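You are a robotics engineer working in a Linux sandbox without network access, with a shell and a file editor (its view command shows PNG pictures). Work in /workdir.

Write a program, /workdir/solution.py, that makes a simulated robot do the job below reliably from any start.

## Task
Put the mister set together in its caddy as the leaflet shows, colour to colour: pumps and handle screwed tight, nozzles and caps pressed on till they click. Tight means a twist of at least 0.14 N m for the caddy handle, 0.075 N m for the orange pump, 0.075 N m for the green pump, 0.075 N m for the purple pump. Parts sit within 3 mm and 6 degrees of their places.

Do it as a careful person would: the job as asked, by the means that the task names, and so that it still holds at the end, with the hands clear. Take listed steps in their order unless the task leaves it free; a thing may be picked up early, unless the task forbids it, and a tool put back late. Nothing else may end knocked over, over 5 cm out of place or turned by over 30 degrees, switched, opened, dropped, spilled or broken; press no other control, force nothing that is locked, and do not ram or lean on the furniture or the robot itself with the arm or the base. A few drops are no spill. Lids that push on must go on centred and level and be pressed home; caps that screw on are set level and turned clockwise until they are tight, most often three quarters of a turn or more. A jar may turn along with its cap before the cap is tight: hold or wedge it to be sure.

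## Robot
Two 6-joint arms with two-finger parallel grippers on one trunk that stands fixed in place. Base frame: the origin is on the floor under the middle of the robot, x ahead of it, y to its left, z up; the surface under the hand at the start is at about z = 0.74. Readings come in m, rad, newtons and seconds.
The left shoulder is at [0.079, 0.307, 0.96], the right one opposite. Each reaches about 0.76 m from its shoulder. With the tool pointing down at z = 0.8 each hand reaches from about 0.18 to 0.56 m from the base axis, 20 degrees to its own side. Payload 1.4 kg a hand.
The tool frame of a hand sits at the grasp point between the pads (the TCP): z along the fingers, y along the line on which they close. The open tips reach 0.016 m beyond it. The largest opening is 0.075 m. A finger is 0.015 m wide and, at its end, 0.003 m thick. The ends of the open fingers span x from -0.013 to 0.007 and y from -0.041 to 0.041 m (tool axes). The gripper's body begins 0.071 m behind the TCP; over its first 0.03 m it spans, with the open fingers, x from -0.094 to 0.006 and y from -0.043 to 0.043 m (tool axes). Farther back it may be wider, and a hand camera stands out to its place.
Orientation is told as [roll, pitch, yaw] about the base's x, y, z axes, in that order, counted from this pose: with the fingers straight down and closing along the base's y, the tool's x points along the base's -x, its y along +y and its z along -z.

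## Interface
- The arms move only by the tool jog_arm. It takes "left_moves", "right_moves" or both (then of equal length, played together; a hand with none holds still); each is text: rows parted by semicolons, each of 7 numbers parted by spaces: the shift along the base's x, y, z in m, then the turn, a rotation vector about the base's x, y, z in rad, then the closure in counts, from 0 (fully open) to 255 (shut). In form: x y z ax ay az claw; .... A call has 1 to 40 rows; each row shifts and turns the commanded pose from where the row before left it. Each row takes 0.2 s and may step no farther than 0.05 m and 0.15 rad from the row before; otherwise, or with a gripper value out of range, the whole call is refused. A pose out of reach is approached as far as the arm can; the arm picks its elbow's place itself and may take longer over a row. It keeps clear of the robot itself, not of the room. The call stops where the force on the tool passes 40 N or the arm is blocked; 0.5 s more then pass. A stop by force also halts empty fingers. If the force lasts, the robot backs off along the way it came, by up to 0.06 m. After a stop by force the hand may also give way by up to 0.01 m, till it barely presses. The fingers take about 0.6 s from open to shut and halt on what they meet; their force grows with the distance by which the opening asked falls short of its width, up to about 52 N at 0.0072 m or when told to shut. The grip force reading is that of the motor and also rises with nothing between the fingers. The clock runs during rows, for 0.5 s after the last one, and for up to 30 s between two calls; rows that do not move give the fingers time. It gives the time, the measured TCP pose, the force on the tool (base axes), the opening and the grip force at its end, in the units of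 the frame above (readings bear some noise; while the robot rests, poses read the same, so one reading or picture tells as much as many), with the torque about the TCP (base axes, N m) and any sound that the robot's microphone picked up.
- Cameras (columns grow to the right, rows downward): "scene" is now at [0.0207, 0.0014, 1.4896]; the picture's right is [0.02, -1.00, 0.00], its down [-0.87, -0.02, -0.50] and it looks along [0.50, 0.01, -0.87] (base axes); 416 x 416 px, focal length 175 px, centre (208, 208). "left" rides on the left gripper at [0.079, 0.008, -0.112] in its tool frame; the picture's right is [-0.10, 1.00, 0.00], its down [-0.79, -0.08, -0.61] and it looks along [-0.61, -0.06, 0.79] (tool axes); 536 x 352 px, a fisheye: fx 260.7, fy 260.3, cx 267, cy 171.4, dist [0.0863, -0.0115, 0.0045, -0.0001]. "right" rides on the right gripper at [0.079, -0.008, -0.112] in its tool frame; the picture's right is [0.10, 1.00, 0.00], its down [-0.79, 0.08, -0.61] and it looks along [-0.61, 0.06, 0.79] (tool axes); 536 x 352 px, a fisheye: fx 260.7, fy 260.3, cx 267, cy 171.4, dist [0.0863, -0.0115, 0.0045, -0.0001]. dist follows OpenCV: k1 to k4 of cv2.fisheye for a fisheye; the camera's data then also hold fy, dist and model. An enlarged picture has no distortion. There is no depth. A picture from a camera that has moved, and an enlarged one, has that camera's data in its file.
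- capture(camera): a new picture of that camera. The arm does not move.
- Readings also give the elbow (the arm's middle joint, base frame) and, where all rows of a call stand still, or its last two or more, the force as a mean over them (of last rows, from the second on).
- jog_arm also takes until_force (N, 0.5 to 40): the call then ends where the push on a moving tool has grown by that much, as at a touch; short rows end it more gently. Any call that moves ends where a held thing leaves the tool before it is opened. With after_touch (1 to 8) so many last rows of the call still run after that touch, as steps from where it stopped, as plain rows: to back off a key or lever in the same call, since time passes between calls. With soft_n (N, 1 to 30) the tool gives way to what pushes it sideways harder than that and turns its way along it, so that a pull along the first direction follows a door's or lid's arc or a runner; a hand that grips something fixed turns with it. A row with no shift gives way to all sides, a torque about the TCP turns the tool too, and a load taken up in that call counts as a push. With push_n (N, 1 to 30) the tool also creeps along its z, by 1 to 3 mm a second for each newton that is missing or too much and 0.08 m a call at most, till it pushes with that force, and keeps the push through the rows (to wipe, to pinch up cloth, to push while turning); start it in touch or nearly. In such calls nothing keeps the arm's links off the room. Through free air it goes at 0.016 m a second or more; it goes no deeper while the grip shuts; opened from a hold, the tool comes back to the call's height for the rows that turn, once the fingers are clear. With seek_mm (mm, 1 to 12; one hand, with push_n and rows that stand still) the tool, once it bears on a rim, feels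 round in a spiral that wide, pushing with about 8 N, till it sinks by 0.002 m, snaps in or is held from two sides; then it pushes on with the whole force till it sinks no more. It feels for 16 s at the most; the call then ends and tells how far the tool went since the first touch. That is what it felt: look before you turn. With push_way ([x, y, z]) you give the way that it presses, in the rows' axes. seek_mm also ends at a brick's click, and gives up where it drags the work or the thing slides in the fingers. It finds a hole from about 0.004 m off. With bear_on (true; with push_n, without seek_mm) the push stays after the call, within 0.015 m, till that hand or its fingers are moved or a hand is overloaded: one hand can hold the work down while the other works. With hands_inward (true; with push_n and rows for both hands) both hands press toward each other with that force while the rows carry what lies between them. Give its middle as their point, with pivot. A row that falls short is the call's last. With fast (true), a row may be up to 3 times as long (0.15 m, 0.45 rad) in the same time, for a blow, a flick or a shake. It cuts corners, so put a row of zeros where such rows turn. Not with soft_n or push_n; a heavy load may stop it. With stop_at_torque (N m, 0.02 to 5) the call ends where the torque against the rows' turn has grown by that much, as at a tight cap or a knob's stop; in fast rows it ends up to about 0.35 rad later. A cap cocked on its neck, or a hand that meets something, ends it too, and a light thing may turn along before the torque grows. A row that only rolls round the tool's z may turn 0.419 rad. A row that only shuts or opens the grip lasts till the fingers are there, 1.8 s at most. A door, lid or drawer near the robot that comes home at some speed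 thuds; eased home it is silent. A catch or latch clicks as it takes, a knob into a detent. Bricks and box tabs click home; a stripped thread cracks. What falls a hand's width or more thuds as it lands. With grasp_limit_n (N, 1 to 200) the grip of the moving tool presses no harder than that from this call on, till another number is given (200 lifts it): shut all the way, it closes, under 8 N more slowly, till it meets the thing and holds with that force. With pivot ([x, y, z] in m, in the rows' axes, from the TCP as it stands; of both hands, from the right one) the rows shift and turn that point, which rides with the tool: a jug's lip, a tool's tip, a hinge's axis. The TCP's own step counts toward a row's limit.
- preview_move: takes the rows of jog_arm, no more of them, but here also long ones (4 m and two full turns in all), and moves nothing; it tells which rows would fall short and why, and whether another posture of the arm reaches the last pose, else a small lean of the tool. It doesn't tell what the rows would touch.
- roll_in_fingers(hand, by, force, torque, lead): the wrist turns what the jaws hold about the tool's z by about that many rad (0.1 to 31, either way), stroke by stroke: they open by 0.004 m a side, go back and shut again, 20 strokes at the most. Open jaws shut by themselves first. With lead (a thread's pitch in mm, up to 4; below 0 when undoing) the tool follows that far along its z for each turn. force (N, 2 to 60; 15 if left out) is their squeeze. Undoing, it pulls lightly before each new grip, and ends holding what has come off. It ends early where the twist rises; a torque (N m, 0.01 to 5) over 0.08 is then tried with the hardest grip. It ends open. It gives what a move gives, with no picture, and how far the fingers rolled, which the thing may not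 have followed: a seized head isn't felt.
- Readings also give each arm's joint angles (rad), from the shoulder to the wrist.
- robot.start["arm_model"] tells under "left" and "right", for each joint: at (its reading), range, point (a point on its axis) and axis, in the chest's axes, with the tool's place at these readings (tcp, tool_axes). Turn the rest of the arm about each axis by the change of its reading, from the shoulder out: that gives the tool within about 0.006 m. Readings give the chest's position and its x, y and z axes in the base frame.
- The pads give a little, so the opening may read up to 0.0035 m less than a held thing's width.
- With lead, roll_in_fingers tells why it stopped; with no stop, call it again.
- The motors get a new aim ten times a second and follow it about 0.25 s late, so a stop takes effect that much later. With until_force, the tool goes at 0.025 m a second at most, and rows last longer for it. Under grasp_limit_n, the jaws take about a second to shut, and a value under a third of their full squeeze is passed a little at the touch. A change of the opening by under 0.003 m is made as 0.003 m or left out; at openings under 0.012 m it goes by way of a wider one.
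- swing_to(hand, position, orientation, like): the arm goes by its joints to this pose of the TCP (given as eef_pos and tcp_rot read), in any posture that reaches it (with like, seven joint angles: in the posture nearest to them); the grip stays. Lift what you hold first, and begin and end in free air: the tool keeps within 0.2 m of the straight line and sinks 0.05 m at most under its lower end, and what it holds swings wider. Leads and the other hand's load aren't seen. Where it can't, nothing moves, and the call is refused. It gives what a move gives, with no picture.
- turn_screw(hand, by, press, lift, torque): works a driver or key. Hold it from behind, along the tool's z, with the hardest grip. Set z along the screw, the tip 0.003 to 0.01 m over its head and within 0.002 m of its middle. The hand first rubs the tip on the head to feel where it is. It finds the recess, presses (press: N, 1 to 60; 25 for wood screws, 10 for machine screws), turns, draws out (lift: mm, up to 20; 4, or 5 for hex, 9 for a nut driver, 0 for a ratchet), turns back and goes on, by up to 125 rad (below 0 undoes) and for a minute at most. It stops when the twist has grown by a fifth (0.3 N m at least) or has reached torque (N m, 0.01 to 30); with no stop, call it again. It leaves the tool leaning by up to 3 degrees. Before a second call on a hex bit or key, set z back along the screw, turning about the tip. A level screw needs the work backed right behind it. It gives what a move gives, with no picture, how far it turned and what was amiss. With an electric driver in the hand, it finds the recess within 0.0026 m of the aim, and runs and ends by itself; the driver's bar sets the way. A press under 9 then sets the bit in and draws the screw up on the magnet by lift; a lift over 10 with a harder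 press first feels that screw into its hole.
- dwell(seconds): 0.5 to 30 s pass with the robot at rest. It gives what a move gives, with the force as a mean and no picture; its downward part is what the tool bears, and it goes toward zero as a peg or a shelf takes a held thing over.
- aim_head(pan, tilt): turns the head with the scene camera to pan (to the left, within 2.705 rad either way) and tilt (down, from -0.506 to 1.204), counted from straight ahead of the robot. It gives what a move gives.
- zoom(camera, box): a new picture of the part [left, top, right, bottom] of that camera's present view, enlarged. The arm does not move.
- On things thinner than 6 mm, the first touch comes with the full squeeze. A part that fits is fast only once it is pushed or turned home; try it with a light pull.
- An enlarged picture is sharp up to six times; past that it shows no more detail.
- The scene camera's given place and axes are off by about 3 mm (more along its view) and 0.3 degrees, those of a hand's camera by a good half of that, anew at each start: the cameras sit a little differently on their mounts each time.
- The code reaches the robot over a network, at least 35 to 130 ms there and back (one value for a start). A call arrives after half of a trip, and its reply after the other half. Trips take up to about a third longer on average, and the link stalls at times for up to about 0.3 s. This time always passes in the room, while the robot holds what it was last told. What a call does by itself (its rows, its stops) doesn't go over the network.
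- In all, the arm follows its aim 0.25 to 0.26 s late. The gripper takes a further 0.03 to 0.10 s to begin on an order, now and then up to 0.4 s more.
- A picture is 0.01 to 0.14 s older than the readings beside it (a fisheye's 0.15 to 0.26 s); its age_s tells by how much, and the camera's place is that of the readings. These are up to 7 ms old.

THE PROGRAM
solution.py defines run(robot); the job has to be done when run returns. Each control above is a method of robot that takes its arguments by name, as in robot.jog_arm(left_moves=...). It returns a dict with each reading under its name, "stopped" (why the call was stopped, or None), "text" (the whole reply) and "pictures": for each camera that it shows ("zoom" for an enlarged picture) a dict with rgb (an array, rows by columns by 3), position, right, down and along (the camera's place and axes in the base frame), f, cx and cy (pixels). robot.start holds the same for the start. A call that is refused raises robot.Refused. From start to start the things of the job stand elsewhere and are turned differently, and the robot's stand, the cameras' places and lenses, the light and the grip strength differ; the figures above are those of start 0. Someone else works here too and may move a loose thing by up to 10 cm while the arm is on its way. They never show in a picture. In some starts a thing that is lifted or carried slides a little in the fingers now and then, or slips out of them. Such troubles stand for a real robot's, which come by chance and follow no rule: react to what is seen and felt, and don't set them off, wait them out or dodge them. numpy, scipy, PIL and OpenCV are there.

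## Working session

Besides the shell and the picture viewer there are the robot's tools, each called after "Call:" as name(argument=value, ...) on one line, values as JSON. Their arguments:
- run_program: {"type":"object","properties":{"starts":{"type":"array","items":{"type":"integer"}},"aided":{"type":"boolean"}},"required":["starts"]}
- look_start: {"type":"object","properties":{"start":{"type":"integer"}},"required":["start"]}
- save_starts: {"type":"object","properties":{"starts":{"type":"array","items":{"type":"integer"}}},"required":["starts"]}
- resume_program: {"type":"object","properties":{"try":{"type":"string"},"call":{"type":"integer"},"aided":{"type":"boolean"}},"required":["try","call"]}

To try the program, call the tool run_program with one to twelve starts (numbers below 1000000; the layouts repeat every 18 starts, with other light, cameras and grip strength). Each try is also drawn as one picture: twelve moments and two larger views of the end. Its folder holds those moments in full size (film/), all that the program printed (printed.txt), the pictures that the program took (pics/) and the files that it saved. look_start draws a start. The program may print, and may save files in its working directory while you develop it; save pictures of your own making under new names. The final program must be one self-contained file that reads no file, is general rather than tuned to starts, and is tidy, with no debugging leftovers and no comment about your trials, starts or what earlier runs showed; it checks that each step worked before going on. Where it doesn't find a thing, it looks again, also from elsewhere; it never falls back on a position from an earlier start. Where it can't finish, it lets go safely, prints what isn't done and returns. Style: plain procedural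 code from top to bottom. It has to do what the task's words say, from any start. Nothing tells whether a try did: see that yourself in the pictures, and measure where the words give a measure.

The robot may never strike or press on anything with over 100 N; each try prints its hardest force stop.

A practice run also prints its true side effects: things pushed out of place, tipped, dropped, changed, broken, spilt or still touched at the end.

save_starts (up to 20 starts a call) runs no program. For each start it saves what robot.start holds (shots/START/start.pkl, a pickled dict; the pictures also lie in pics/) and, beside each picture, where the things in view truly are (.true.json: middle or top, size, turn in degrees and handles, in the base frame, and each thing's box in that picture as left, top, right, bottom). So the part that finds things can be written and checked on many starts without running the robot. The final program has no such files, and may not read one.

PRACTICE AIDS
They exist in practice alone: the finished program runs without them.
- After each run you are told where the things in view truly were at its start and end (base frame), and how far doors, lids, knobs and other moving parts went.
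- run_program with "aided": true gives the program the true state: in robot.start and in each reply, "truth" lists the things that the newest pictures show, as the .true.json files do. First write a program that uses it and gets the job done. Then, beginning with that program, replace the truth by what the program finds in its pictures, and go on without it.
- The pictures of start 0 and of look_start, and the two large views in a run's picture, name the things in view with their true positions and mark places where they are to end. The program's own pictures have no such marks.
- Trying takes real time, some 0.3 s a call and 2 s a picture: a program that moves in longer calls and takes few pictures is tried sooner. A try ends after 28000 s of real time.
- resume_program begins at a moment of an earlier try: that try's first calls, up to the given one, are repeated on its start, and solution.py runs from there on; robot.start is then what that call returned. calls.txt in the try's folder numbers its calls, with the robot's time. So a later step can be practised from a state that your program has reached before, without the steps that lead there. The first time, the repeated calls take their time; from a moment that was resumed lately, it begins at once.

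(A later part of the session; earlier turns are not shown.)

```bash
cd /workdir && cat src/p1_geometry.py src/p2_motion.py
```

```text
"""Put the mister set together in its caddy, in the order of the leaflet.

Lengths are in metres and poses are 4 x 4 matrices. A part's pose has its origin at the part's foot and its z along
the part's axis. "Motor" angles are those that the robot reads; "link" angles include the calibrated errors.
"""
import itertools

import cv2
import numpy as np
from scipy.optimize import least_squares
from scipy.spatial.transform import Rotation

HANDS = ('left', 'right')
COLOURS = ('orange', 'green', 'purple')
MM = 0.001
UP = np.array([0.0, 0.0, 1.0])
FINGERS_DOWN = np.diag([-1.0, 1.0, -1.0, 1.0])

world = {}   # the robot, its last reading, the table and its map
arms = {}    # for each hand: kinematics, calibration, command, grip and load
things = {}  # for each name: kind, colour, pose and state


class Trouble(Exception):
    """A step did not go as it should."""


class Stopped(Trouble):
    """The robot ended a move early."""


class Cramped(Trouble):
    """There is no room for a hand near a point."""


# ---------------------------------------------------------------- poses

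def shift(vector):
    pose = np.eye(4)
    pose[:3, 3] = vector
    return pose


def turn(vector):
    pose = np.eye(4)
    pose[:3, :3] = cv2.Rodrigues(np.asarray(vector, float))[0]
    return pose


def nudge(six):
    """The pose given by a shift and a rotation vector."""
    return shift(six[:3]) @ turn(six[3:])


def rotation_vector(pose):
    return Rotation.from_matrix(pose[..., :3, :3]).as_rotvec()


def six_of(pose):
    return np.concatenate([pose[..., :3, 3], rotation_vector(pose)], axis=-1)


def inverse(pose):
    return np.linalg.inv(pose)


def apply(pose, points):
    return np.asarray(points) @ pose[:3, :3].T + pose[:3, 3]


def unit(vector):
    return vector / np.maximum(length(vector), 1e-12)[..., None]


def length(vector):
    return np.linalg.norm(vector, axis=-1)


def angle_between(a, b):
    return float(np.arctan2(length(np.cross(a, b)), np.dot(a, b)))


def swing(a, b):
    """The shortest turn that takes direction a to direction b."""
    axis = np.cross(a, b)
    if length(axis) < 1e-9:
        axis = np.cross(a, [0.6, 0.8, 0.0])
    return turn(unit(axis) * angle_between(a, b))


def about(point, motion):
    return shift(point) @ motion @ shift(-np.asarray(point))


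def heading(vector):
    return float(np.arctan2(vector[1], vector[0]))


def level(yaw):
    return np.array([np.cos(yaw), np.sin(yaw), 0.0])


def tool_pose(position, yaw, tilt=0.0):
    """Fingers down, leaning towards yaw by tilt; the jaws close level and the camera is on the side away from yaw."""
    return shift(position) @ turn(UP * yaw) @ turn([0, -tilt, 0]) @ FINGERS_DOWN


def is_lying(pose):
    return abs(pose[2, 2]) < 0.8


def between(a, b, share):
    pose = turn(rotation_vector(b @ inverse(a)) * share) @ a
    pose[:3, 3] = a[:3, 3] + (b[:3, 3] - a[:3, 3]) * share
    return pose


# ---------------------------------------------------------------- arm kinematics

JOINTS = [0, 1, 3, 4, 5, 6]
SQUARE = np.array([0, 0, np.pi / 2, np.pi / 2, np.pi / 2, 0])
MOST_DISPLACEMENT = 0.148


def build_arm(start, hand):
    model = start['arm_model'][hand]
    chest = np.array(start['chest position'])
    point = np.array(model['point'])[JOINTS] + chest
    axis = unit(np.array(model['axis'])[JOINTS])
    twist = np.zeros((6, 4, 4))
    for i in range(6):
        twist[i, :3, :3] = np.cross(np.eye(3), axis[i])
        twist[i, :3, 3] = np.cross(point[i], axis[i])
    tool = shift(np.array(model['tcp']) + chest)
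    tool[:3, :3] = Rotation.from_matrix(np.array(model['tool_axes']).T).as_matrix()
    arm = dict(at=np.array(model['at'])[JOINTS], range=np.array(model['range'])[JOINTS], point=point, axis=axis,
               twist=twist, tool=tool)
    arm['square'] = chain(arm, SQUARE)
    upper, fore = np.diff(arm['square'][1][1:4], axis=0)
    arm['straight'] = SQUARE[2] - angle_between(upper * [1, 0, 1], fore * [1, 0, 1])
    return arm


def chain(arm, q):
    """The tool's pose and the joints' points and axes at the angles q, which may be a stack."""
    q = np.asarray(q)
    pose = np.broadcast_to(np.eye(4), q.shape[:-1] + (4, 4))
    points, axes = [], []
    for i, twist in enumerate(arm['twist']):
        points.append(pose[..., :3, :3] @ arm['point'][i] + pose[..., :3, 3])
        axes.append(pose[..., :3, :3] @ arm['axis'][i])
        angle = (q[..., i] - arm['at'][i])[..., None, None]
        pose = pose @ (np.eye(4) + np.sin(angle) * twist + (1 - np.cos(angle)) * (twist @ twist))
    return pose @ arm['tool'], np.stack(points, -2), np.stack(axes, -2)


def jacobian(points, axes, point):
    """For each joint, the shift of a point and the turn that one rad of that joint gives."""
    return np.concatenate([np.cross(axes, point[..., None, :] - points), axes], -1)


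def room_of(arm, q):
    """How far (rad) angles stay from every limit, the straight elbow included."""
    limits = np.minimum(q - arm['range'][:, 0], arm['range'][:, 1] - q).min(-1)
    return np.minimum(limits, (q[..., 2] - arm['straight']) / 2 - 0.03)


def link_angles(arm, pose):
    """The elbow-up angles for a pose or a stack of poses, and their room to the limits."""
    tool, point, axis = arm['square']
    wrist_in_tool = apply(inverse(tool), [point[5, 0], point[5, 1], point[4, 2]])
    wrist = pose[..., :3, :3] @ wrist_in_tool + pose[..., :3, 3] - point[0]
    azimuth = np.arctan2(wrist[..., 1], wrist[..., 0])
    out = np.stack([np.cos(azimuth), np.sin(azimuth), 0 * azimuth], -1)
    along = pose[..., :3, 2]
    side = np.arcsin(np.clip((along * np.cross(UP, out)).sum(-1), -1, 1))
    pitch = np.arctan2((along * out).sum(-1), -along[..., 2])
    shoulder, upper, fore, drop = point[1] - point[0], point[2] - point[1], point[3] - point[2], point[3, 2] - point[4, 2]
    a, b = np.hypot(upper[0], upper[2]), np.hypot(fore[0], fore[2])
    r = length(wrist[..., :2]) - drop * np.sin(pitch) - shoulder[0]
    z = wrist[..., 2] + drop * np.cos(pitch) - shoulder[2]
    span, lean = np.hypot(r, z), np.arctan2(r, z)
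    at_shoulder = np.arccos(np.clip((a * a + span * span - b * b) / (2 * a * span), -1, 1))
    at_wrist = np.arccos(np.clip((b * b + span * span - a * a) / (2 * b * span), -1, 1))
    q2 = lean - at_shoulder - np.arctan2(upper[0], upper[2])
    q3 = lean + at_wrist - np.arctan2(fore[0], fore[2]) + np.pi / 2 - q2
    x0 = -(np.cos(pitch)[..., None] * out + np.sin(pitch)[..., None] * UP)
    roll = np.arctan2((np.cross(x0, pose[..., :3, 0]) * along).sum(-1), (x0 * pose[..., :3, 0]).sum(-1))
    q = np.stack([azimuth * np.sign(axis[0, 2]), q2, q3, np.pi - pitch - q2 - q3,
                  np.pi / 2 + side * np.sign(axis[4, 0]), -roll * np.sign(axis[5, 2])], -1)
    return q, np.minimum(room_of(arm, q), np.where(span < a + b, 1.0, a + b - span - 0.03))


def weight_torque(pose, points, axes):
    """Roughly the torque (N m) of the arm's own weight on each joint."""
    torque = np.zeros(axes.shape[:-1])
    centres = [(points[..., i, :] + points[..., i + 1, :]) / 2 for i in (1, 2, 3)]
    centres.append(points[..., 5, :] + 0.02 * pose[..., :3, 2])
    for centre, weight, joints in zip(centres, (14.0, 10.0, 8.0, 8.0), (2, 3, 4, 6)):
        lever = centre[..., None, :] - points[..., :joints, :]
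        torque[..., :joints] += weight * (lever[..., 0] * axes[..., :joints, 1] - lever[..., 1] * axes[..., :joints, 0])
    return torque


def joint_error(arm, q, slack, errors):
    """Link angles less motor angles: fixed offsets, sag under weight, play on the side that slack tells, and angles
    that displace the tool as if the arm's base had moved, as far as the joints can."""
    pose, points, axes = chain(arm, q)
    slope = jacobian(points, axes, pose[..., :3, 3])
    move = errors[24:27] + np.cross(errors[27:30], pose[..., :3, 3] - arm['point'][0])
    move = np.concatenate(np.broadcast_arrays(move, errors[27:30]), -1)
    angles = np.linalg.solve(slope @ slope.swapaxes(-1, -2) + 1e-9 * np.eye(6), slope @ move[..., None])[..., 0]
    angles /= np.maximum(np.abs(angles).max(-1, keepdims=True) / MOST_DISPLACEMENT, 1)
    return errors[:6] + errors[6:12] * weight_torque(pose, points, axes) - errors[12:18] * slack + angles


def motor_angles(hand, pose):
    """The motor angles that truly bring the tool to a pose, and their room to the limits."""
    arm = arms[hand]
    q, room = link_angles(arm, pose)
    motor = q
    for _ in range(4):
        motor = q - joint_error(arm, motor, 0.0, arm['errors'])
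    return motor, np.minimum(room, room_of(arm, motor))


def tool_at(hand, q, slack=0.0, errors=None):
    """Where the tool truly is at these motor angles."""
    arm = arms[hand]
    return chain(arm, q + joint_error(arm, q, slack, arm['errors'] if errors is None else errors))[0]


def tool_now(hand):
    return tool_at(hand, arms[hand]['q'], arms[hand]['slack'])


# ---------------------------------------------------------------- readings and motion

STIFFNESS = np.array([80.0, 80.0, 80.0, 10.5, 10.0, 10.0])         # N m per rad of each joint's servo
FRICTION_BAND = np.array([3.5, 11.0, 9.5, 6.0, 5.0, 6.0]) / 1000   # rad by which a moving joint trails its command
PLAY = 0.003
FULL_OPENING = 0.075


def read_pose(reading, hand):
    pose = shift(reading[hand + '_eef_pos'])
    pose[:3, :3] = Rotation.from_euler('xyz', reading[hand + '_tcp_rot']).as_matrix()
    return pose @ FINGERS_DOWN


def take_reading(reading):
    """Keep a reply: the motor angles, sharpened by the tool's pose, and the side on which each joint's play lies."""
    world['reading'] = reading
    for hand, arm in arms.items():
        q = np.array(reading[hand + '_joint angles'])[JOINTS]
        (pose, points, axes), seen = chain(arm, q), read_pose(reading, hand)
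        weight = np.array([10.0, 10.0, 10.0, 2.0, 2.0, 2.0])
        gap = np.r_[seen[:3, 3] - pose[:3, 3], rotation_vector(seen @ inverse(pose))] * weight
        slope = jacobian(points, axes, pose[:3, 3]) * weight
        q = q + np.linalg.solve(slope @ slope.T + np.eye(6), slope @ gap)
        arm['slack'] = np.clip(arm['slack'] + (q - arm.get('q', q)) / PLAY, -1, 1)
        arm['q'] = q
        arm['width'] = reading[hand + '_gripper_width']
        if arm['load']:
            things[arm['load']]['pose'] = tool_now(hand) @ arm['hold']
            arm['lost'] |= 'left the tool' in reading['text']
            arm['snapped'] |= 'snap' in reading['text'] or 'click' in reading['text']
    return reading


def relax(hand):
    """Set the command to where the arm is, after a move that ended early."""
    arm = arms[hand]
    arm['aim'] = np.clip(arm['q'], arm['range'][:, 0] + 0.02, arm['range'][:, 1] - 0.02)
    pose = arm['command'] = chain(arm, arm['aim'])[0]
    angles = Rotation.from_matrix((pose @ FINGERS_DOWN)[:3, :3]).as_euler('xyz')
    take_reading(world['robot'].swing_to(hand=hand, position=pose[:3, 3].tolist(), orientation=angles.tolist(),
                                         like=np.insert(arm['aim'], 2, 0.0).tolist()))


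def send(hand, aims, **options):
    """Command a list of motor angles, a row for each, splitting steps that would be too long."""
    arm = arms[hand]
    points = [arm['aim']]
    for aim in np.clip(aims, arm['range'][:, 0] + 0.012, arm['range'][:, 1] - 0.012):
        ends = chain(arm, np.array([points[-1], aim]))[0]
        size = max(length(ends[1, :3, 3] - ends[0, :3, 3]) / 0.044, length(rotation_vector(ends[1] @ inverse(ends[0]))) / 0.135,
                   np.abs(aim - points[-1]).max() / 0.2)
        points.extend(np.linspace(points[-1], aim, int(size) + 2)[1:])
    rows = []
    for pose in chain(arm, np.array(points[1:]))[0]:
        # The robot rounds its rows, so each row makes up for what the last one left over.
        move = np.round(pose[:3, 3] - arm['command'][:3, 3], 4)
        spin = np.round(rotation_vector(pose @ inverse(arm['command'])), 4)
        arm['command'] = shift(move) @ about(arm['command'][:3, 3], turn(spin)) @ arm['command']
        rows.append('%.4f %.4f %.4f %.4f %.4f %.4f %d' % (*move, *spin, arm['claw']))
    for first in range(0, len(rows), 40):
        reading = take_reading(world['robot'].jog_arm(**{hand + '_moves': ';'.join(rows[first:first + 40])}, **options))
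        if reading['stopped'] or hand + ' hand out of reach' in reading['text']:
            relax(hand)
            raise Stopped('the %s arm stopped: %s' % (hand, reading['stopped'] or 'out of reach'), reading)
    arm['aim'] = np.array(points[-1])
    return reading


def follow(hand, path, pace=1.0, learn=True, extra=0.0):
    """Move smoothly through motor angles, leading each joint by its friction. Pace 1 is about 0.17 m a second."""
    arm = arms[hand]
    corners = np.vstack([arm['q'], path])
    fine = np.vstack([np.linspace(a, b, 8, endpoint=False) for a, b in zip(corners, corners[1:])] + [corners[-1]])
    poses = chain(arm, fine)[0]
    cost = np.maximum(length(np.diff(poses[:, :3, 3], axis=0)) / 0.036,
                      length(rotation_vector(poses[1:] @ inverse(poses[:-1]))) / 0.115) / pace
    run_length = np.r_[0, np.cumsum(cost + 1e-9)]
    count = int(np.ceil(run_length[-1]))
    speeds = np.ones(1) if count < 2 else np.r_[0.5, np.ones(count - 1), 0.5, 0.2]
    marks = np.cumsum(speeds) / speeds.sum() * run_length[-1]
    points = np.array([np.interp(marks, run_length, fine[:, j]) for j in range(6)]).T
    way = np.clip(np.diff(np.vstack([arm['q'], points]), axis=0) / (0.001 * speeds[:, None]), -1, 1)
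    before = arm['q']
    reading = send(hand, points + arm['band'] * way - arm['bias'] + extra)
    if learn:
        miss = np.clip(arm['q'] - points[-1], -0.02, 0.02) * (np.abs(arm['q'] - before) > 0.01) * (np.abs(way[-1]) == 1)
        arm['bias'] = arm['bias'] + 0.25 * miss
        arm['band'] = np.clip(arm['band'] - 0.1 * miss * way[-1], 0.4 * FRICTION_BAND, 2.5 * FRICTION_BAND)
    return reading


def line(hand, start, goal):
    """Motor angles along the straight line between two poses."""
    count = int(max(length(goal[:3, 3] - start[:3, 3]) / 0.012, length(rotation_vector(goal @ inverse(start))) / 0.08)) + 1
    return motor_angles(hand, np.array([between(start, goal, (k + 1) / count) for k in range(count)]))


def glide(hand, goal, pace=0.5, **options):
    """Move the tool along a straight line to a pose."""
    path, room = line(hand, tool_now(hand), goal)
    if room[-1] < -0.035:
        raise Trouble('a pose is out of reach of the %s arm' % hand)
    return follow(hand, path, pace, **options)


def rest(hand, rows=1, **options):
    return send(hand, [arms[hand]['aim']] * rows, **options)


def open_to(hand, width):
    arms[hand]['claw'] = int(np.clip(round(255 * (1 - width / FULL_OPENING)), 0, 255))
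    rest(hand, 2)


def squeeze(hand, force):
    """Shut the fingers with a limited force and give the width that they stop at."""
    arms[hand]['claw'] = 255
    rest(hand, 4, grasp_limit_n=force)
    return arms[hand]['width']


def descent(hand, goal, drop):
    """Motor angles straight down to a pose, 3 mm apart."""
    heights = np.linspace(drop, 0, int(round(drop / (3 * MM))) + 1)
    return motor_angles(hand, np.array([shift(UP * height) @ goal for height in heights]))[0]


def lead_down(hand, goal):
    """By how much the command must lead the joints against their friction on the way down to a pose."""
    path = descent(hand, goal, 12 * MM)
    return FRICTION_BAND * np.clip((path[-1] - path[0]) / 0.004, -1, 1) * [0, 1, 1, 1, 0, 0]


def plunge(hand, goal, drop, lead):
    """Rise above a pose and come straight down to it without a halt, so that no joint sticks."""
    path = descent(hand, goal, drop)
    return send(hand, [path[0] - lead, path[0] - lead, path[0] + lead / 2, *(path[1:] + lead)])


def bearing(hand, q, point, force):
    """By how much the command must lead the motor angles q for a point of the tool to bear down with a force."""
    torque = jacobian(*chain(arms[hand], q)[1:], apply(tool_at(hand, q), point))[:, :3] @ (-UP * force)
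    return torque * (1 / STIFFNESS + arms[hand]['errors'][6:12])


def sink(hand, depth, point, force):
    """Go on straight down from where the command stands, then bear down with a force at a point of the tool."""
    arm = arms[hand]
    start = tool_now(hand)
    depths = np.linspace(0, depth, int(abs(depth) / (2.5 * MM)) + 2)
    path = motor_angles(hand, np.array([shift(-UP * d) @ start for d in depths]))[0]
    aims = arm['aim'] + path[1:] - path[0]
    load = bearing(hand, path[-1], point, force)
    return send(hand, [*aims, *np.linspace(aims[-1], aims[-1] + load, int(force / 3) + 2)[1:]])
```

```bash
cd /workdir && cat src/p6_planning.py src/p7_survey.py
```

```text
# ---------------------------------------------------------------- keeping clear of things

# The robot's plate, its arms' bases and its camera pole, as rounded boxes: low corner, high corner, rounding.
ROBOT_BODY = [((-0.2, -0.43, 0.79), (0.16, 0.43, 0.851), 0.01), ((0, 0, 0), (0, 0, 1.5), 0.04),
              ((0.06, 0.3, 0.8), (0.074, 0.3, 0.96), 0.056), ((0.06, -0.3, 0.8), (0.074, -0.3, 0.96), 0.056)]


def hand_balls(width):
    """The gripper and its camera as balls (x, y, z, radius) in the tool's frame."""
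    balls = []
    for height in np.array([-14.5, -10, -5, 1, 8, 16, 25, 35, 46, 57]) * MM:
        back, front, thick = (np.interp(height, FINGER[:, 0], FINGER[:, i]) for i in (1, 2, 3))
        for x in np.linspace(back + thick / 2, front - thick / 2, int((front - back) / max(thick, 5 * MM)) + 2):
            balls += [(x, side * (width + thick) / 2, -height, thick / 2) for side in (-1, 1)]
    balls += [(x, y, -0.079, 0.015) for x in np.linspace(-0.082, -0.006, 5) for y in np.linspace(-0.032, 0.032, 4)]
    balls += [(-0.045, 0, -height, 0.032) for height in (0.11, 0.135, 0.16, 0.185)]
    balls += [(x, 0.1 * x * side, -0.124, 0.007) for x in np.linspace(0, 0.065, 6) for side in (-1, 1)]
    balls += [(0.085, side * 0.008, -0.122, 0.017) for side in (-1, 1)]
    balls = np.array(balls)
    balls[:, 3] += 0.03 * (FINGER_TIP - balls[:, 2])
    return balls


def load_balls(kind, hold):
    """A held part as small balls in the tool's frame."""
    profile = SHAPES[kind]['profile']
    marks = np.vstack([np.linspace(a, b, int(length(b - a) / 0.008) + 2) for a, b in zip(profile, profile[1:])])
    points = np.vstack([ring(UP * z, r, 1.0)[0][::1 if r > 0.005 else 3] for z, r in marks])
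    return np.c_[apply(hold, points), np.zeros(len(points))]


def clearance(hand, q, balls, skip=(), floor=0.0, reach_out=0.06):
    """For each set of motor angles, the least gap from the arm and the balls to the things and to a floor at the table.

    Gaps wider than reach_out do not matter.
    """
    arm = arms[hand]
    q = np.atleast_2d(q)
    tools, (_, joints, axes) = tool_at(hand, q), chain(arm, q)
    outward = unit(joints[:, 4] - joints[:, 5] - ((joints[:, 4] - joints[:, 5]) * axes[:, 5]).sum(1)[:, None] * axes[:, 5])
    links = [joints[:, 4] + 0.028 * outward] + [joints[:, 3] + s * (joints[:, 2] - joints[:, 3]) for s in (0, 0.2, 0.4)]
    centres = np.concatenate([balls[:, :3] @ tools[:, :3, :3].transpose(0, 2, 1) + tools[:, None, :3, 3], np.stack(links, 1)], 1)
    radii = np.broadcast_to(np.r_[balls[:, 3], np.full(len(links), 0.042)], centres.shape[:2])
    gaps = np.minimum(centres[..., 2] - radii - world['table'] - floor, reach_out)
    for low, high, radius in ROBOT_BODY:
        near = centres[..., 0] - radii < high[0] + radius + 0.02
        outside = length(np.maximum(np.maximum(low - centres[near], centres[near] - high), 0)) - radius - radii[near]
        gaps[near] = np.minimum(gaps[near], 3 * outside)
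    span = (length(centres - tools[:, None, :3, 3]) + radii).max(1)
    for name, thing in things.items():
        if name not in skip and name != arm['load']:
            reach = thing['extent'] + reach_out
            near = np.zeros(gaps.shape, bool)
            some = length(tools[:, :3, 3] - middle_of(thing)) < span + reach
            near[some] = length(centres[some] - middle_of(thing)) - radii[some] < reach
            gaps[near] = np.minimum(gaps[near], distance_to(thing, centres[near]) - radii[near])
    return gaps.min(1)


def balls_now(hand):
    arm = arms[hand]
    balls = hand_balls(arm['width'])
    return np.vstack([balls, load_balls(things[arm['load']]['kind'], arm['hold'])]) if arm['load'] else balls


def raised(hand, q, angle):
    """The angles with the shoulder drawn back, which lifts the hand anywhere in the arm's reach."""
    limits = arms[hand]['range']
    return np.clip(q + angle * np.array([0, -1, 0, 1, 0, 0]), np.minimum(limits[:, 0] + 0.05, q), np.maximum(limits[:, 1] - 0.05, q))


def travel(hand, goal, margin=0.025, pace=1.0, anyway=False):
    """Go to motor angles by the lowest of some arched ways that stays high and keeps a margin from everything."""
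    start, balls = arms[hand]['q'], balls_now(hand)
    ends = clearance(hand, [start, goal], balls)
    cruise = world['table'] + (0.095 if 'handle' in things else 0.16)
    best = (-np.inf, -np.inf, None)
    for lifts in sorted(itertools.product((0, 0.08, 0.18, 0.3, 0.45, 0.65), repeat=2), key=sum):
        corners = [start, raised(hand, start, lifts[0]), raised(hand, goal, lifts[1]), goal]
        path = np.vstack([np.linspace(a, b, int(np.abs(b - a).max() / 0.05) + 2) for a, b in zip(corners, corners[1:])])
        tools = tool_at(hand, path)
        gone, to_go = (length(tools[:, :3, 3] - tools[end, :3, 3]) for end in (0, -1))
        lowest = (tools[:, 2, :3] @ balls[:, :3].T).min(1) + tools[:, 2, 3]
        height = (lowest - np.minimum(cruise, np.minimum(lowest[0] + 0.4 * gone, lowest[-1] + 0.4 * to_go))).min()
        spare = (clearance(hand, path, balls) - np.minimum(margin, np.minimum(ends[0] + 0.15 * gone, ends[1] + 0.15 * to_go))).min()
        best = max(best, (min(spare, -0.002), min(height, -0.008), corners[1:]), key=lambda way: way[:2])
        if best[:2] == (-0.002, -0.008):
            break
    if best[0] < -0.6 * margin and not anyway:
        raise Trouble('no clear way for the %s arm' % hand)
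    return follow(hand, best[2], pace)


def park(hand):
    """Fold an arm out to its side, clear of the other arm and of the scene camera's view."""
    aside = heading(world['facing'][:, 0]) * (1 if hand == 'left' else -1)
    parked = np.array([-1.4 - max(aside, 0), 0.0, 1.6, 1.42, np.pi / 2, 0.0])
    if np.abs(parked - arms[hand]['q']).max() > 0.1:
        travel(hand, parked, 0.04, anyway=True)


def take_turn(hand):
    park(HANDS[1 - HANDS.index(hand)])


def viewpoint(hand, point, yaw, tilt, distance, lean=0.0):
    """The tool pose whose camera sees a point at a distance, just clear of the fingertips."""
    pose = turn(level(yaw) * lean) @ tool_pose([0, 0, 0], yaw, tilt)
    camera = pose @ arms[hand]['mount']
    return shift(point - apply(camera, unit(np.array([0, -0.33, 1])) * distance)) @ pose


def azimuth_from(hand, point):
    return heading(point - arms[hand]['point'][0])


def viewpoints(hand, point, distances, margin):
    """Motor angles from which a hand's camera sees a point, and where the camera then is."""
    poses = np.array([viewpoint(hand, point, azimuth_from(hand, point) + yaw, tilt, distance, lean) for yaw, tilt, distance, lean in
                      itertools.product(np.linspace(-1.5, 1.5, 7), (-0.25, 0, 0.25, 0.5), distances, (-0.4, 0, 0.4))])
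    options, room = motor_angles(hand, poses)
    usable = (room > 0.1) & (clearance(hand, options, hand_balls(FULL_OPENING)) > margin)
    return options[usable], (poses[usable] @ arms[hand]['mount'])[:, :3, 3]


def look_from(hand, q, point, radius):
    take_turn(hand)
    open_to(hand, FULL_OPENING)
    travel(hand, q, 0.04)
    rest(hand)
    return look(hand, point, radius)


def sight_caddy(hand, count):
    """Look at the caddy from postures that differ as much as they can, and calibrate on what is seen."""
    top = apply(things['caddy']['pose'], UP * CADDY_TOP)
    options, eyes = viewpoints(hand, top, (0.24, 0.3), 0.045)
    taken, reach, good = [np.zeros(6)], 0.035, 0
    while good < count and len(taken) <= min(len(options), good + 4):
        novelty = length((options[:, None] - np.array(taken)) * [1, 1, 1, 1, 1.5, 0.5]).min(1)
        taken.append(options[np.argmax(novelty * unit(eyes - top)[:, 2] ** (100 * reach))])
        view = look_from(hand, taken[-1], top, 0.11 + reach)
        pose, share, covariance = fit_caddy(view, reach)
        if share > 0.7:
            note_sighting(hand, view, pose, covariance)
            calibrate()
            good, reach = good + 1, max(reach * 0.6, 0.008)
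    if good < min(count - 2, len(options)):
        raise Trouble('the %s camera does not find the caddy' % hand)


# ---------------------------------------------------------------- finding things in a picture

AREA = np.array([[0.17, -0.52], [0.88, 0.52]])  # ahead and to the left, as the head faces at the start
TILE = 76
# For each colour, against the table's white: the range of hue, the least chroma and the most brightness.
TINTS = {'orange': (0.35, 0.95, 0.25, 1), 'green': (2.15, 2.95, 0.16, 1), 'purple': (-1.4, -0.65, 0.16, 1),
         'wood': (0.95, 1.5, 0.2, 1), 'brown': (0.1, 0.95, 0.1, -0.5), 'steel': (-4, 4, 0, -0.3)}
# The parts in the order in which they are put in, with their kinds and colours.
PARTS = {'funnel': ('funnel', 'steel'),
         **{'%s %s' % (colour, kind): (kind, colour) for kind in ('bottle', 'pump', 'nozzle', 'cap') for colour in COLOURS},
         'handle': ('handle', 'brown')}
STEPS = ('funnel', 'bottle', 'pump', 'nozzle', 'cap', 'handle')


def overview():
    """One sharp picture of the work area, pieced together from enlarged pictures of the scene camera."""
    lens, pose = world['lens']['scene'], camera_now('scene')
    whole = {'to camera': inverse(pose), 'f': lens['f'], 'centre': np.array([lens['cx'], lens['cy']])}
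    corners = list(itertools.product(*AREA.T, (world['table'], world['table'] + 0.06)))
    corners = project(whole, apply(world['facing'], corners))
    size = np.array(lens['rgb'].shape[1::-1])
    counts = np.minimum(np.ceil(np.ptp(corners, axis=0) / TILE), size // TILE).astype(int)
    first = np.clip((corners.min(0) + corners.max(0) - counts * TILE) / 2, 0, size - counts * TILE).astype(int)
    tiles = [[world['robot'].zoom(camera='scene', box=[int(v) for v in (left, top, left + TILE, top + TILE)])['pictures']['zoom']
              for left in first[0] + TILE * np.arange(counts[0])] for top in first[1] + TILE * np.arange(counts[1])]
    corner = tiles[0][0]
    return with_shades({'camera': 'scene', 'rgb': np.vstack([np.hstack([tile['rgb'] for tile in row]) for row in tiles]),
                        'f': corner['f'], 'centre': np.array([corner['cx'], corner['cy']]) - 0.5,
                        'eye': pose[:3, 3], 'to camera': inverse(pose)})


def tint(view, colour):
    """Which pixels have a colour. The brightest quarter of the picture is taken for the white of the table."""
    if 'tints' not in view:
        some = view['smooth'][::4, ::4].reshape(-1, 3)
        white = np.median(some[some.sum(1) >= np.percentile(some.sum(1), 75)], axis=0)
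        shades = np.log((view['smooth'] + 4) / (white + 4))
        warm, yellow = shades[..., 0] - shades[..., 1], shades[..., 1] - shades[..., 2]
        hue, chroma, bright = np.arctan2(yellow, warm), np.hypot(warm, yellow), shades.mean(2)
        view['tints'] = {name: ((hue > low) & (hue < high) & (chroma > least) & (bright < most)).astype(np.float32)
                         for name, (low, high, least, most) in TINTS.items()}
        view['tints']['steel'] *= chroma < 0.25
        view['tints']['orange'] += view['tints']['wood'] * (view['smooth'][..., 0] > 245)  # glare turns orange yellow
    return view['tints'][colour]


def in_area(points):
    local = apply(inverse(world['facing']), points)[..., :2]
    return ((local > AREA[0]) & (local < AREA[1])).all(-1)


def table_grid(spacing):
    ahead, left = np.meshgrid(*(np.arange(low, high, spacing) for low, high in AREA.T))
    return apply(world['facing'], np.c_[ahead.ravel(), left.ravel(), np.full(ahead.size, world['table'])])


def colour_marks(kind):
    """Points on a block with the colour that they have (weight 1) or lack (weight -1)."""
    if kind == 'caddy':
        marks = [(colour, ring([*place, RING_TOP], 22 * MM, 0.012)[0], 1) for colour, place in SOCKETS.items()]
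        return marks + [('wood', np.vstack([ring([*FUNNEL_HOLE, CADDY_TOP], r, 1)[0] for r in (0.014, 0.028)]), 1)]
    if kind == 'rack':
        along = np.linspace(-0.105, 0.105, 8)
        return [('wood', np.array([(x, y, z) for y in along for x, z in ((-0.034, 0.008), (-0.016, 0.07), (0.016, 0.07))]), 1),
                ('wood', np.array([(x, y, z) for y in along for x, z in ((-0.052, 0), (0.036, 0.07))]), -1)]
    pictures = [(0, y, z) for y in (-0.112, -0.136, -0.16) for z in (0.022, 0.05, 0.078)] + [(0, y, 0.032) for y in (-0.02, 0, 0.02)]
    paper = [(0, y, z) for y in (-0.19, -0.08, -0.05, 0.06) for z in (0.02, 0.05, 0.08)]
    return [('wood', np.array(pictures), 1), ('wood', np.array(paper), -1)]


def find_block(view, kind, spots, yaws):
    """The pose near one of the spots and yaws at which a block best shows in a picture, and how well it shows."""
    others = [thing for thing in others_than(kind) if thing['state'] == 'loose']
    for thing in others:
        spots = spots[distance_to(thing, spots + UP * 0.005) > 0.03]
    lean = turn([0, LEAFLET_LEAN if kind == 'leaflet' else 0, 0])
    scores = np.zeros((len(yaws), len(spots)))
    for colour, points, weight in colour_marks(kind):
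        blurred = cv2.GaussianBlur(tint(view, colour), (0, 0), 2.5)
        for k, yaw in enumerate(yaws):
            scores[k] += weight * sample(blurred, project(view, spots[:, None] + apply(turn(UP * yaw) @ lean, points))).mean(1)
    best = (0.0, None)
    for _ in range(8):
        k, j = np.unravel_index(np.argmax(scores), scores.shape)
        scores[np.ix_(np.cos(yaws - yaws[k]) > 0.99, length(spots - spots[j]) < 0.02)] = -1
        frame = shift(spots[j]) @ turn(UP * yaws[k])
        solids = others_than(kind) if kind != 'caddy' else others + carried_by_caddy(frame)
        pose, share, _ = fit(view, [(kind, np.eye(4))], frame @ lean, frame, [0.01, 0.01, 0, 0, 0, 0.1], 0.01, solids)
        if share > best[0]:
            best = (share, pose)
    return best


def carried_by_caddy(pose):
    """The parts that have been set, as they would stand with the caddy at a pose."""
    return [dict(thing, pose=pose @ inverse(things['caddy']['pose']) @ thing['pose'])
            for thing in things.values() if thing['state'] != 'loose']


def at_rest(kind, point, yaw, tilt):
    """The pose of a part that rests on a level top, with the middle of its coloured stretch over a point of that top."""
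    z, r = SHAPES[kind]['profile'].T
    pose = turn(UP * yaw) @ turn([0, tilt, 0])
    over = apply(pose, UP * SHAPES[kind]['coloured'].mean()) * [1, 1, 0]
    return shift(point - over + UP * (r * np.sin(tilt) - z * np.cos(tilt)).max()) @ pose


def fit_resting(view, name, pose, reach, doubt):
    """Fit a resting part to a picture, within reach of a pose that is off by about doubt.

    Gives how well its lines and its colour show, and its pose.
    """
    kind, colour = PARTS[name]
    frame = shift(coloured_axis(kind, pose)[0]) @ turn(UP * heading(pose[:, 2]))
    spread = [doubt, doubt] + ([1.3 * MM, 0, 0.03, 30 * doubt] if is_lying(pose) else [1 * MM, 0.003, 0.003, 0])
    pose, share, _ = fit(view, [(kind, np.eye(4))], pose, frame, spread, reach, others_than(name))
    axis, radius = coloured_axis(kind, pose, 7), SHAPES[kind]['radius']
    coloured = 0.0
    for part in (0.6, 0.9):
        inner = (axis[1:-1, None] + ring(0, part * radius, 1)[0] @ pose[:3, :3].T).reshape(-1, 3)
        inner = inner[in_picture(view, project(view, inner)) & ~hidden(view, inner, others_than(name), MM)]
        if len(inner) >= 10:
            tinted = sample(tint(view, colour), project(view, inner)[None]).mean()
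            coloured = max(coloured, min(1.0, tinted / 0.6) * min(1.0, 0.7 + len(inner) / 150))
    across = unit(np.cross(pose[:3, 2], view['eye'] - frame[:3, 3])) * (radius + 4 * MM)
    spills = sample(tint(view, colour), project(view, axis + np.array([across, -across])[:, None])).mean() * (kind != 'funnel')
    return share * coloured * (1 - 0.5 * spills), pose


def footholds(view, points):
    """Where parts rest that would be at these points on the table: there, on the rack's plate, or on the caddy."""
    feet = np.c_[points[:, :2], np.full(len(points), world['table'])]
    slopes = (view['eye'] - points) / (view['eye'] - points)[:, 2:]
    for kind, height in (('rack', RACK_PLATE), ('caddy', CADDY_TOP))[:1 + world['upset']]:
        if kind in things:
            on_it = distance_to(things[kind], feet + slopes * height - UP * height / 2) < 0
            feet[on_it] += slopes[on_it] * height
    return feet


def blobs(view, name, height):
    """The footholds of the clearest unexplained patches of a part's colour and size, taken to be at a height over them."""
    kind, colour = PARTS[name]
    middle = on_level(view, np.array(view['rgb'].shape[1::-1]) / 2, world['table'] + height)
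    size = SHAPES[kind]['radius'] * view['f'] / apply(view['to camera'], middle)[2]
    mask = cv2.resize(tint(view, colour), None, fx=0.5, fy=0.5, interpolation=cv2.INTER_AREA)
    strength = cv2.GaussianBlur(mask, (0, 0), 0.3 * size) - cv2.GaussianBlur(mask, (0, 0), 0.8 * size)
    window = np.ones((int(size / 2) * 2 + 1,) * 2, np.uint8)
    rows, columns = np.nonzero((strength >= cv2.dilate(strength, window)) & (strength > 0.12))
    feet = footholds(view, on_level(view, 2 * np.c_[columns, rows][np.argsort(-strength[rows, columns])] + 0.5, world['table'] + height))
    feet = feet[in_area(feet)]
    return feet[~hidden(view, feet + UP * height, others_than(name), 0.0)][:5 + 3 * world['upset']]


def guesses(view, name):
    """Poses from which to fit a part: as it usually rests and, once something has gone wrong, as it may have fallen."""
    kind = PARTS[name][0]
    poses = []
    if kind == 'funnel' and 'rack' in things:
        poses = [things['rack']['pose'] @ shift([0, y, FUNNEL_IN_RACK]) for y in RACK_HOLES]
    for tilt in SHAPES[kind]['tilts'][:None if world['upset'] else 1 - bool(poses)]:
        for foot in blobs(view, name, coloured_axis(kind, at_rest(kind, np.zeros(3), 0, tilt))[0, 2]):
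            poses += [at_rest(kind, foot, yaw, tilt) for yaw in (np.arange(0, 6.28, 0.35) if np.sin(tilt) > 0.5 else [0])]
    return poses


def find_part(view, name, poses):
    """Of some rough poses, the one from which a part best fits a picture without standing in something else."""
    kind = PARTS[name][0]
    reach, best = 0.8 * SHAPES[kind]['radius'], (0.0, None)
    for _ in range(2):
        for pose in poses:
            score, pose = fit_resting(view, name, pose, reach, reach)
            if score > best[0] and all(distance_to(other, coloured_axis(kind, pose, 3)).min() > 2 * MM for other in others_than(name)):
                best = (score, pose)
        if best[0] < 0.35 or not is_lying(best[1]):
            break
        poses = [about(coloured_axis(kind, best[1])[0], turn(UP * yaw)) @ best[1] @ shift(UP * along * reach)
                 for yaw in (-0.1, 0, 0.1) for along in (-0.7, 0, 0.7)]
    return best


def refit_resting(view, name):
    """Fit a part on the map to a picture, or find it nearby; forget it if it does not show."""
    thing = things[name]
    score, pose = fit_resting(view, name, thing['pose'], 6 * MM, 2.5 * MM)
    if score < 0.7 or length(coloured_axis(thing['kind'], pose - thing['pose'])[0]) > 5 * MM:
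        score, pose = max((score - 0.05, pose), find_part(view, name, [pose] + guesses(view, name)), key=lambda found: found[0])
    if score < 0.45:
        del things[name]
        raise Trouble('the %s is not where it was' % name)
    thing['pose'] = pose


def find_parts(view, names):
    """Add those of the named parts that a picture shows, the clearest first."""
    tried = {}
    for needed in (0.82, 0.7, 0.6) if view['camera'] != 'scene' else (0.82, 0.72):
        for name in sorted(names, key=lambda name: -SHAPES[PARTS[name][0]]['radius']):
            if name not in things:
                if name not in tried or tried[name][0] != len(things):
                    tried[name] = (len(things), *find_part(view, name, guesses(view, name)))
                _, score, pose = tried[name]
                if score > needed:
                    things[name] = new_thing(PARTS[name][0], pose, PARTS[name][1])
                    say('  found', name, '%.2f' % score, pose[:3, 3] * 1000, pose[:3, 2])


def find_clutter(view):
    """Take patches of colour that nothing known explains for low boxes."""
    mask = cv2.morphologyEx(sum(tint(view, colour) for colour in COLOURS), cv2.MORPH_OPEN, np.ones((5, 5), np.uint8))
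    count, labels, stats, _ = cv2.connectedComponentsWithStats((mask[::3, ::3] > 0).astype(np.uint8))
    for label in range(1, count):
        if 30 < stats[label, cv2.CC_STAT_AREA] < 1000:
            points = on_level(view, 3 * np.argwhere(labels == label)[:, ::-1], world['table'] + 0.012)
            points = points[~hidden(view, points, things.values(), 3 * MM)]
            if len(points) > 30:
                middle, size, angle = cv2.minAreaRect(points[:, :2].astype(np.float32))
                boxes = np.array([[(0, 0, 0.01), (size[0] / 2, size[1] / 2, 0.01)]])
                things['clutter %d' % label] = new_thing('clutter', standing_at([*middle, np.radians(angle)], world['table']), None, boxes)


def find_blocks(view):
    """Find the caddy, the rack and the leaflet, unless they still are where they were."""
    facing = heading(world['facing'][:, 0])
    spots = table_grid(0.008)
    spots = spots[in_picture(view, project(view, spots))]
    wooden = sample(cv2.GaussianBlur(tint(view, 'wood'), (0, 0), 12), project(view, spots + UP * 0.02)[None])[0] > 0.15
    for kind, where, yaws, needed in (('caddy', spots[wooden], np.arange(0, 6.28, 0.14), 0.65),
                                      ('rack', spots[wooden], facing + np.arange(-1.57, 1.57, 0.07), 0.5),
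                                      ('leaflet', spots, facing + np.arange(-0.7, 0.7, 0.07), 0.45)):
        share = 0.0
        if kind in things:
            pose = things[kind]['pose']
            pose, share, _ = fit(view, [(kind, np.eye(4))], pose, shift(pose[:3, 3]), [0.01, 0.01, 0, 0, 0, 0.1], 0.01, others_than(kind))
        if share < needed + 0.1 and len(where):
            share, pose = max((share, pose if share else None), find_block(view, kind, where, yaws), key=lambda found: found[0])
        say('  block', kind, '%.2f' % share)
        if share > needed and kind == 'caddy' and kind in things:
            set_caddy(pose)
        elif share > needed:
            things[kind] = new_thing(kind, pose)
    if 'caddy' not in things:
        raise Trouble('the caddy is not to be seen')


def drop_the_gone(view):
    """Forget loose parts that a picture should show but does not, and follow those that have shifted."""
    for name in [name for name in PARTS if name in things and things[name]['state'] == 'loose']:
        thing = things[name]
        axis = coloured_axis(thing['kind'], thing['pose'], 5)
        if in_picture(view, project(view, axis)).all() and not hidden(view, axis, others_than(name), 3 * MM).any():
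            score, pose = fit_resting(view, name, thing['pose'], 8 * MM, 8 * MM)
            if score < 0.55 and not thing.get('out of sight'):
                del things[name]
            elif score > 0.8 and length(pose[:3, 3] - thing['pose'][:3, 3]) > 8 * MM:
                thing['pose'] = pose


# ---------------------------------------------------------------- surveying the table

def missing():
    return [name for name in PARTS if name not in things]


def field():
    """The outline of the stretch on which the things of the job stand, and which therefore is table."""
    feet = [middle_of(thing)[None, :2] for name, thing in things.items() if name in PARTS and thing['state'] != 'held']
    feet += [apply(things[kind]['pose'], CORNERS * BLOCKS[kind][0, 1])[:, :2] for kind in ('caddy', 'rack') if kind in things]
    world['feet'] = cv2.convexHull(np.vstack([world.get('feet', feet[0]), *feet]).astype(np.float32))[:, 0]
    return world['feet']


def outside_field(points):
    outline_points = field()
    return np.array([-cv2.pointPolygonTest(outline_points, (float(x), float(y)), True) for x, y, _ in points])


def look_onto(points, weights, radius):
    """A picture from the hand's camera that can best see some points."""
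    middle = np.average(points, 0, weights)
    best = (0.0, None, None)
    for hand in HANDS:
        for q, eye in zip(*viewpoints(hand, middle, (0.22, 0.3, 0.38), 0.03)):
            clear = ~hidden({'camera': 'scene', 'eye': eye}, points, [t for t in things.values() if t['boxes'] is not None
                                                                      or distance_to(t, middle) > 0.005], 2 * MM)
            score = (weights @ clear) * (1 + unit(eye - middle)[2]) / np.sqrt(length(eye - middle)) / (1 + 0.05 * q[5] ** 2)
            if score > best[0]:
                best = (score, hand, q)
    return look_from(best[1], best[2], middle, radius) if best[0] else None


def behind_arms(view, points):
    """Which points the robot's arms hide from the scene camera."""
    joints = [np.vstack([arm['point'][0], chain(arm, arm['q'])[1]]) for arm in arms.values()]
    links = np.vstack([np.linspace(own[:-1], own[1:], 8).reshape(-1, 3) for own in joints])
    return (length(np.cross(links - view['eye'], unit(points - view['eye'])[:, None])) < 0.06).any(1)


def unexplained(view, colour):
    """Points on the table at which a picture shows a colour that no known thing accounts for."""
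    pixels = 4 * np.argwhere(cv2.erode(tint(view, colour), np.ones((3, 3), np.uint8))[::4, ::4] > 0)[:, ::-1]
    points = on_level(view, pixels, world['table'] + 0.012)
    points = points[in_area(points)]
    return points[~hidden(view, points, [t for t in things.values() if t['colour'] == colour or t['kind'] in ('caddy', 'leaflet')], 4 * MM)]


def hiding_places(view, name):
    """Points at which a part that a picture does not show may be, and how likely each is."""
    kind, colour = PARTS[name]
    points = table_grid(0.012)
    points[:, 2] = coloured_axis(kind, at_rest(kind, points[0], 0, SHAPES[kind]['tilts'][0]))[0, 2]
    points = points[hidden(view, points, others_than('leaflet'), -1 * MM) | behind_arms(view, points)
                    | ~in_picture(view, project(view, points))]
    points = points[np.min([distance_to(thing, points) for thing in things.values()], axis=0) > 3 * MM]
    weights = np.exp(-np.maximum(outside_field(points), 0) / 0.08)
    traces = unexplained(view, colour)
    traces = traces[outside_field(traces) < 0.03]
    traces = traces[::len(traces) // 200 + 1]
    return np.vstack([points, traces]), np.r_[weights, np.full(len(traces), min(5.0, 60 / (len(traces) + 1)))]


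def hunt(name, points, weights, count):
    """Look for a part with the hands' cameras, at the likeliest points first."""
    for _ in range(count):
        if name in things or not len(points):
            return
        near = length(points[:, None] - points[weights > 0.2 * weights.max()]) < 0.07
        near = near[:, np.argmax(weights @ near)]
        view = look_onto(points[near], weights[near], 0.13)
        if view:
            sought = missing()
            find_parts(view, sought)
            for found in set(sought) & set(things):
                things[found].update({'out of sight': True, 'seen closely': True})
            weights = weights * np.where(in_picture(view, project(view, points), 20) & ~hidden(view, points, things.values(), MM), 0.02, 1)
        weights[near] *= 0.4


def look_closely(name):
    """Tell from close by which way a lying part points."""
    thing = things[name]
    middle = coloured_axis(thing['kind'], thing['pose'])[0]
    points = np.vstack([middle, ring(middle, 0.02, 1)[0]])
    view = look_onto(points, np.r_[6.0, np.ones(len(points) - 1)], 0.09)
    del things[name]
    if view:
        find_parts(view, [name] + missing())
    if name not in things:
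        raise Trouble('the %s is not where it seemed to be' % name)
    things[name].update({'out of sight': thing.get('out of sight'), 'seen closely': True})


def survey(names, count):
    """Bring the map of the table up to date, and look from elsewhere for those of the named parts that do not show."""
    for hand in HANDS:
        park(hand)
    view = overview()
    for name in [name for name in things if name.startswith('clutter')]:
        del things[name]
    find_blocks(view)
    drop_the_gone(view)
    find_parts(view, missing())
    for name, places in [(name, hiding_places(view, name)) for name in names if name not in things]:
        hunt(name, *places, count)
    find_clutter(view)


def scene_caddy(near):
    """The caddy's pose as the scene camera sees it near a pose."""
    pose, share, _ = fit(look('scene', near[:3, 3], 0.15), [('caddy', np.eye(4))], near, near, [0.02, 0.02, 0, 0, 0, 0.1], 0.02,
                         others_than('caddy'))
    if share < 0.6:
        raise Trouble('the caddy has moved')
    return pose


def get_ready():
    """Map the table, calibrate both arms on the caddy, and bring the scene camera into line with them."""
    world.update({'sightings': [], 'scene fix': np.eye(4), 'table': 0.74})
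    world.pop('feet', None)
    things.clear()
    for arm in arms.values():
        arm['errors'] = USUAL_ERRORS.copy()
    survey([], 0)
    seen = scene_caddy(things['caddy']['pose'])
    for hand in HANDS:
        sight_caddy(hand, 8)
    park(HANDS[-1])
    if length(six_of(inverse(seen) @ scene_caddy(seen)) * [1, 1, 1, 0, 0, 0.1]) > 1.5 * MM:
        raise Trouble('the caddy has moved')
    world['scene fix'] = things['caddy']['pose'] @ inverse(seen)
    for thing in others_than('caddy'):
        thing['pose'] = world['scene fix'] @ thing['pose']
    survey(PARTS, 3)
```

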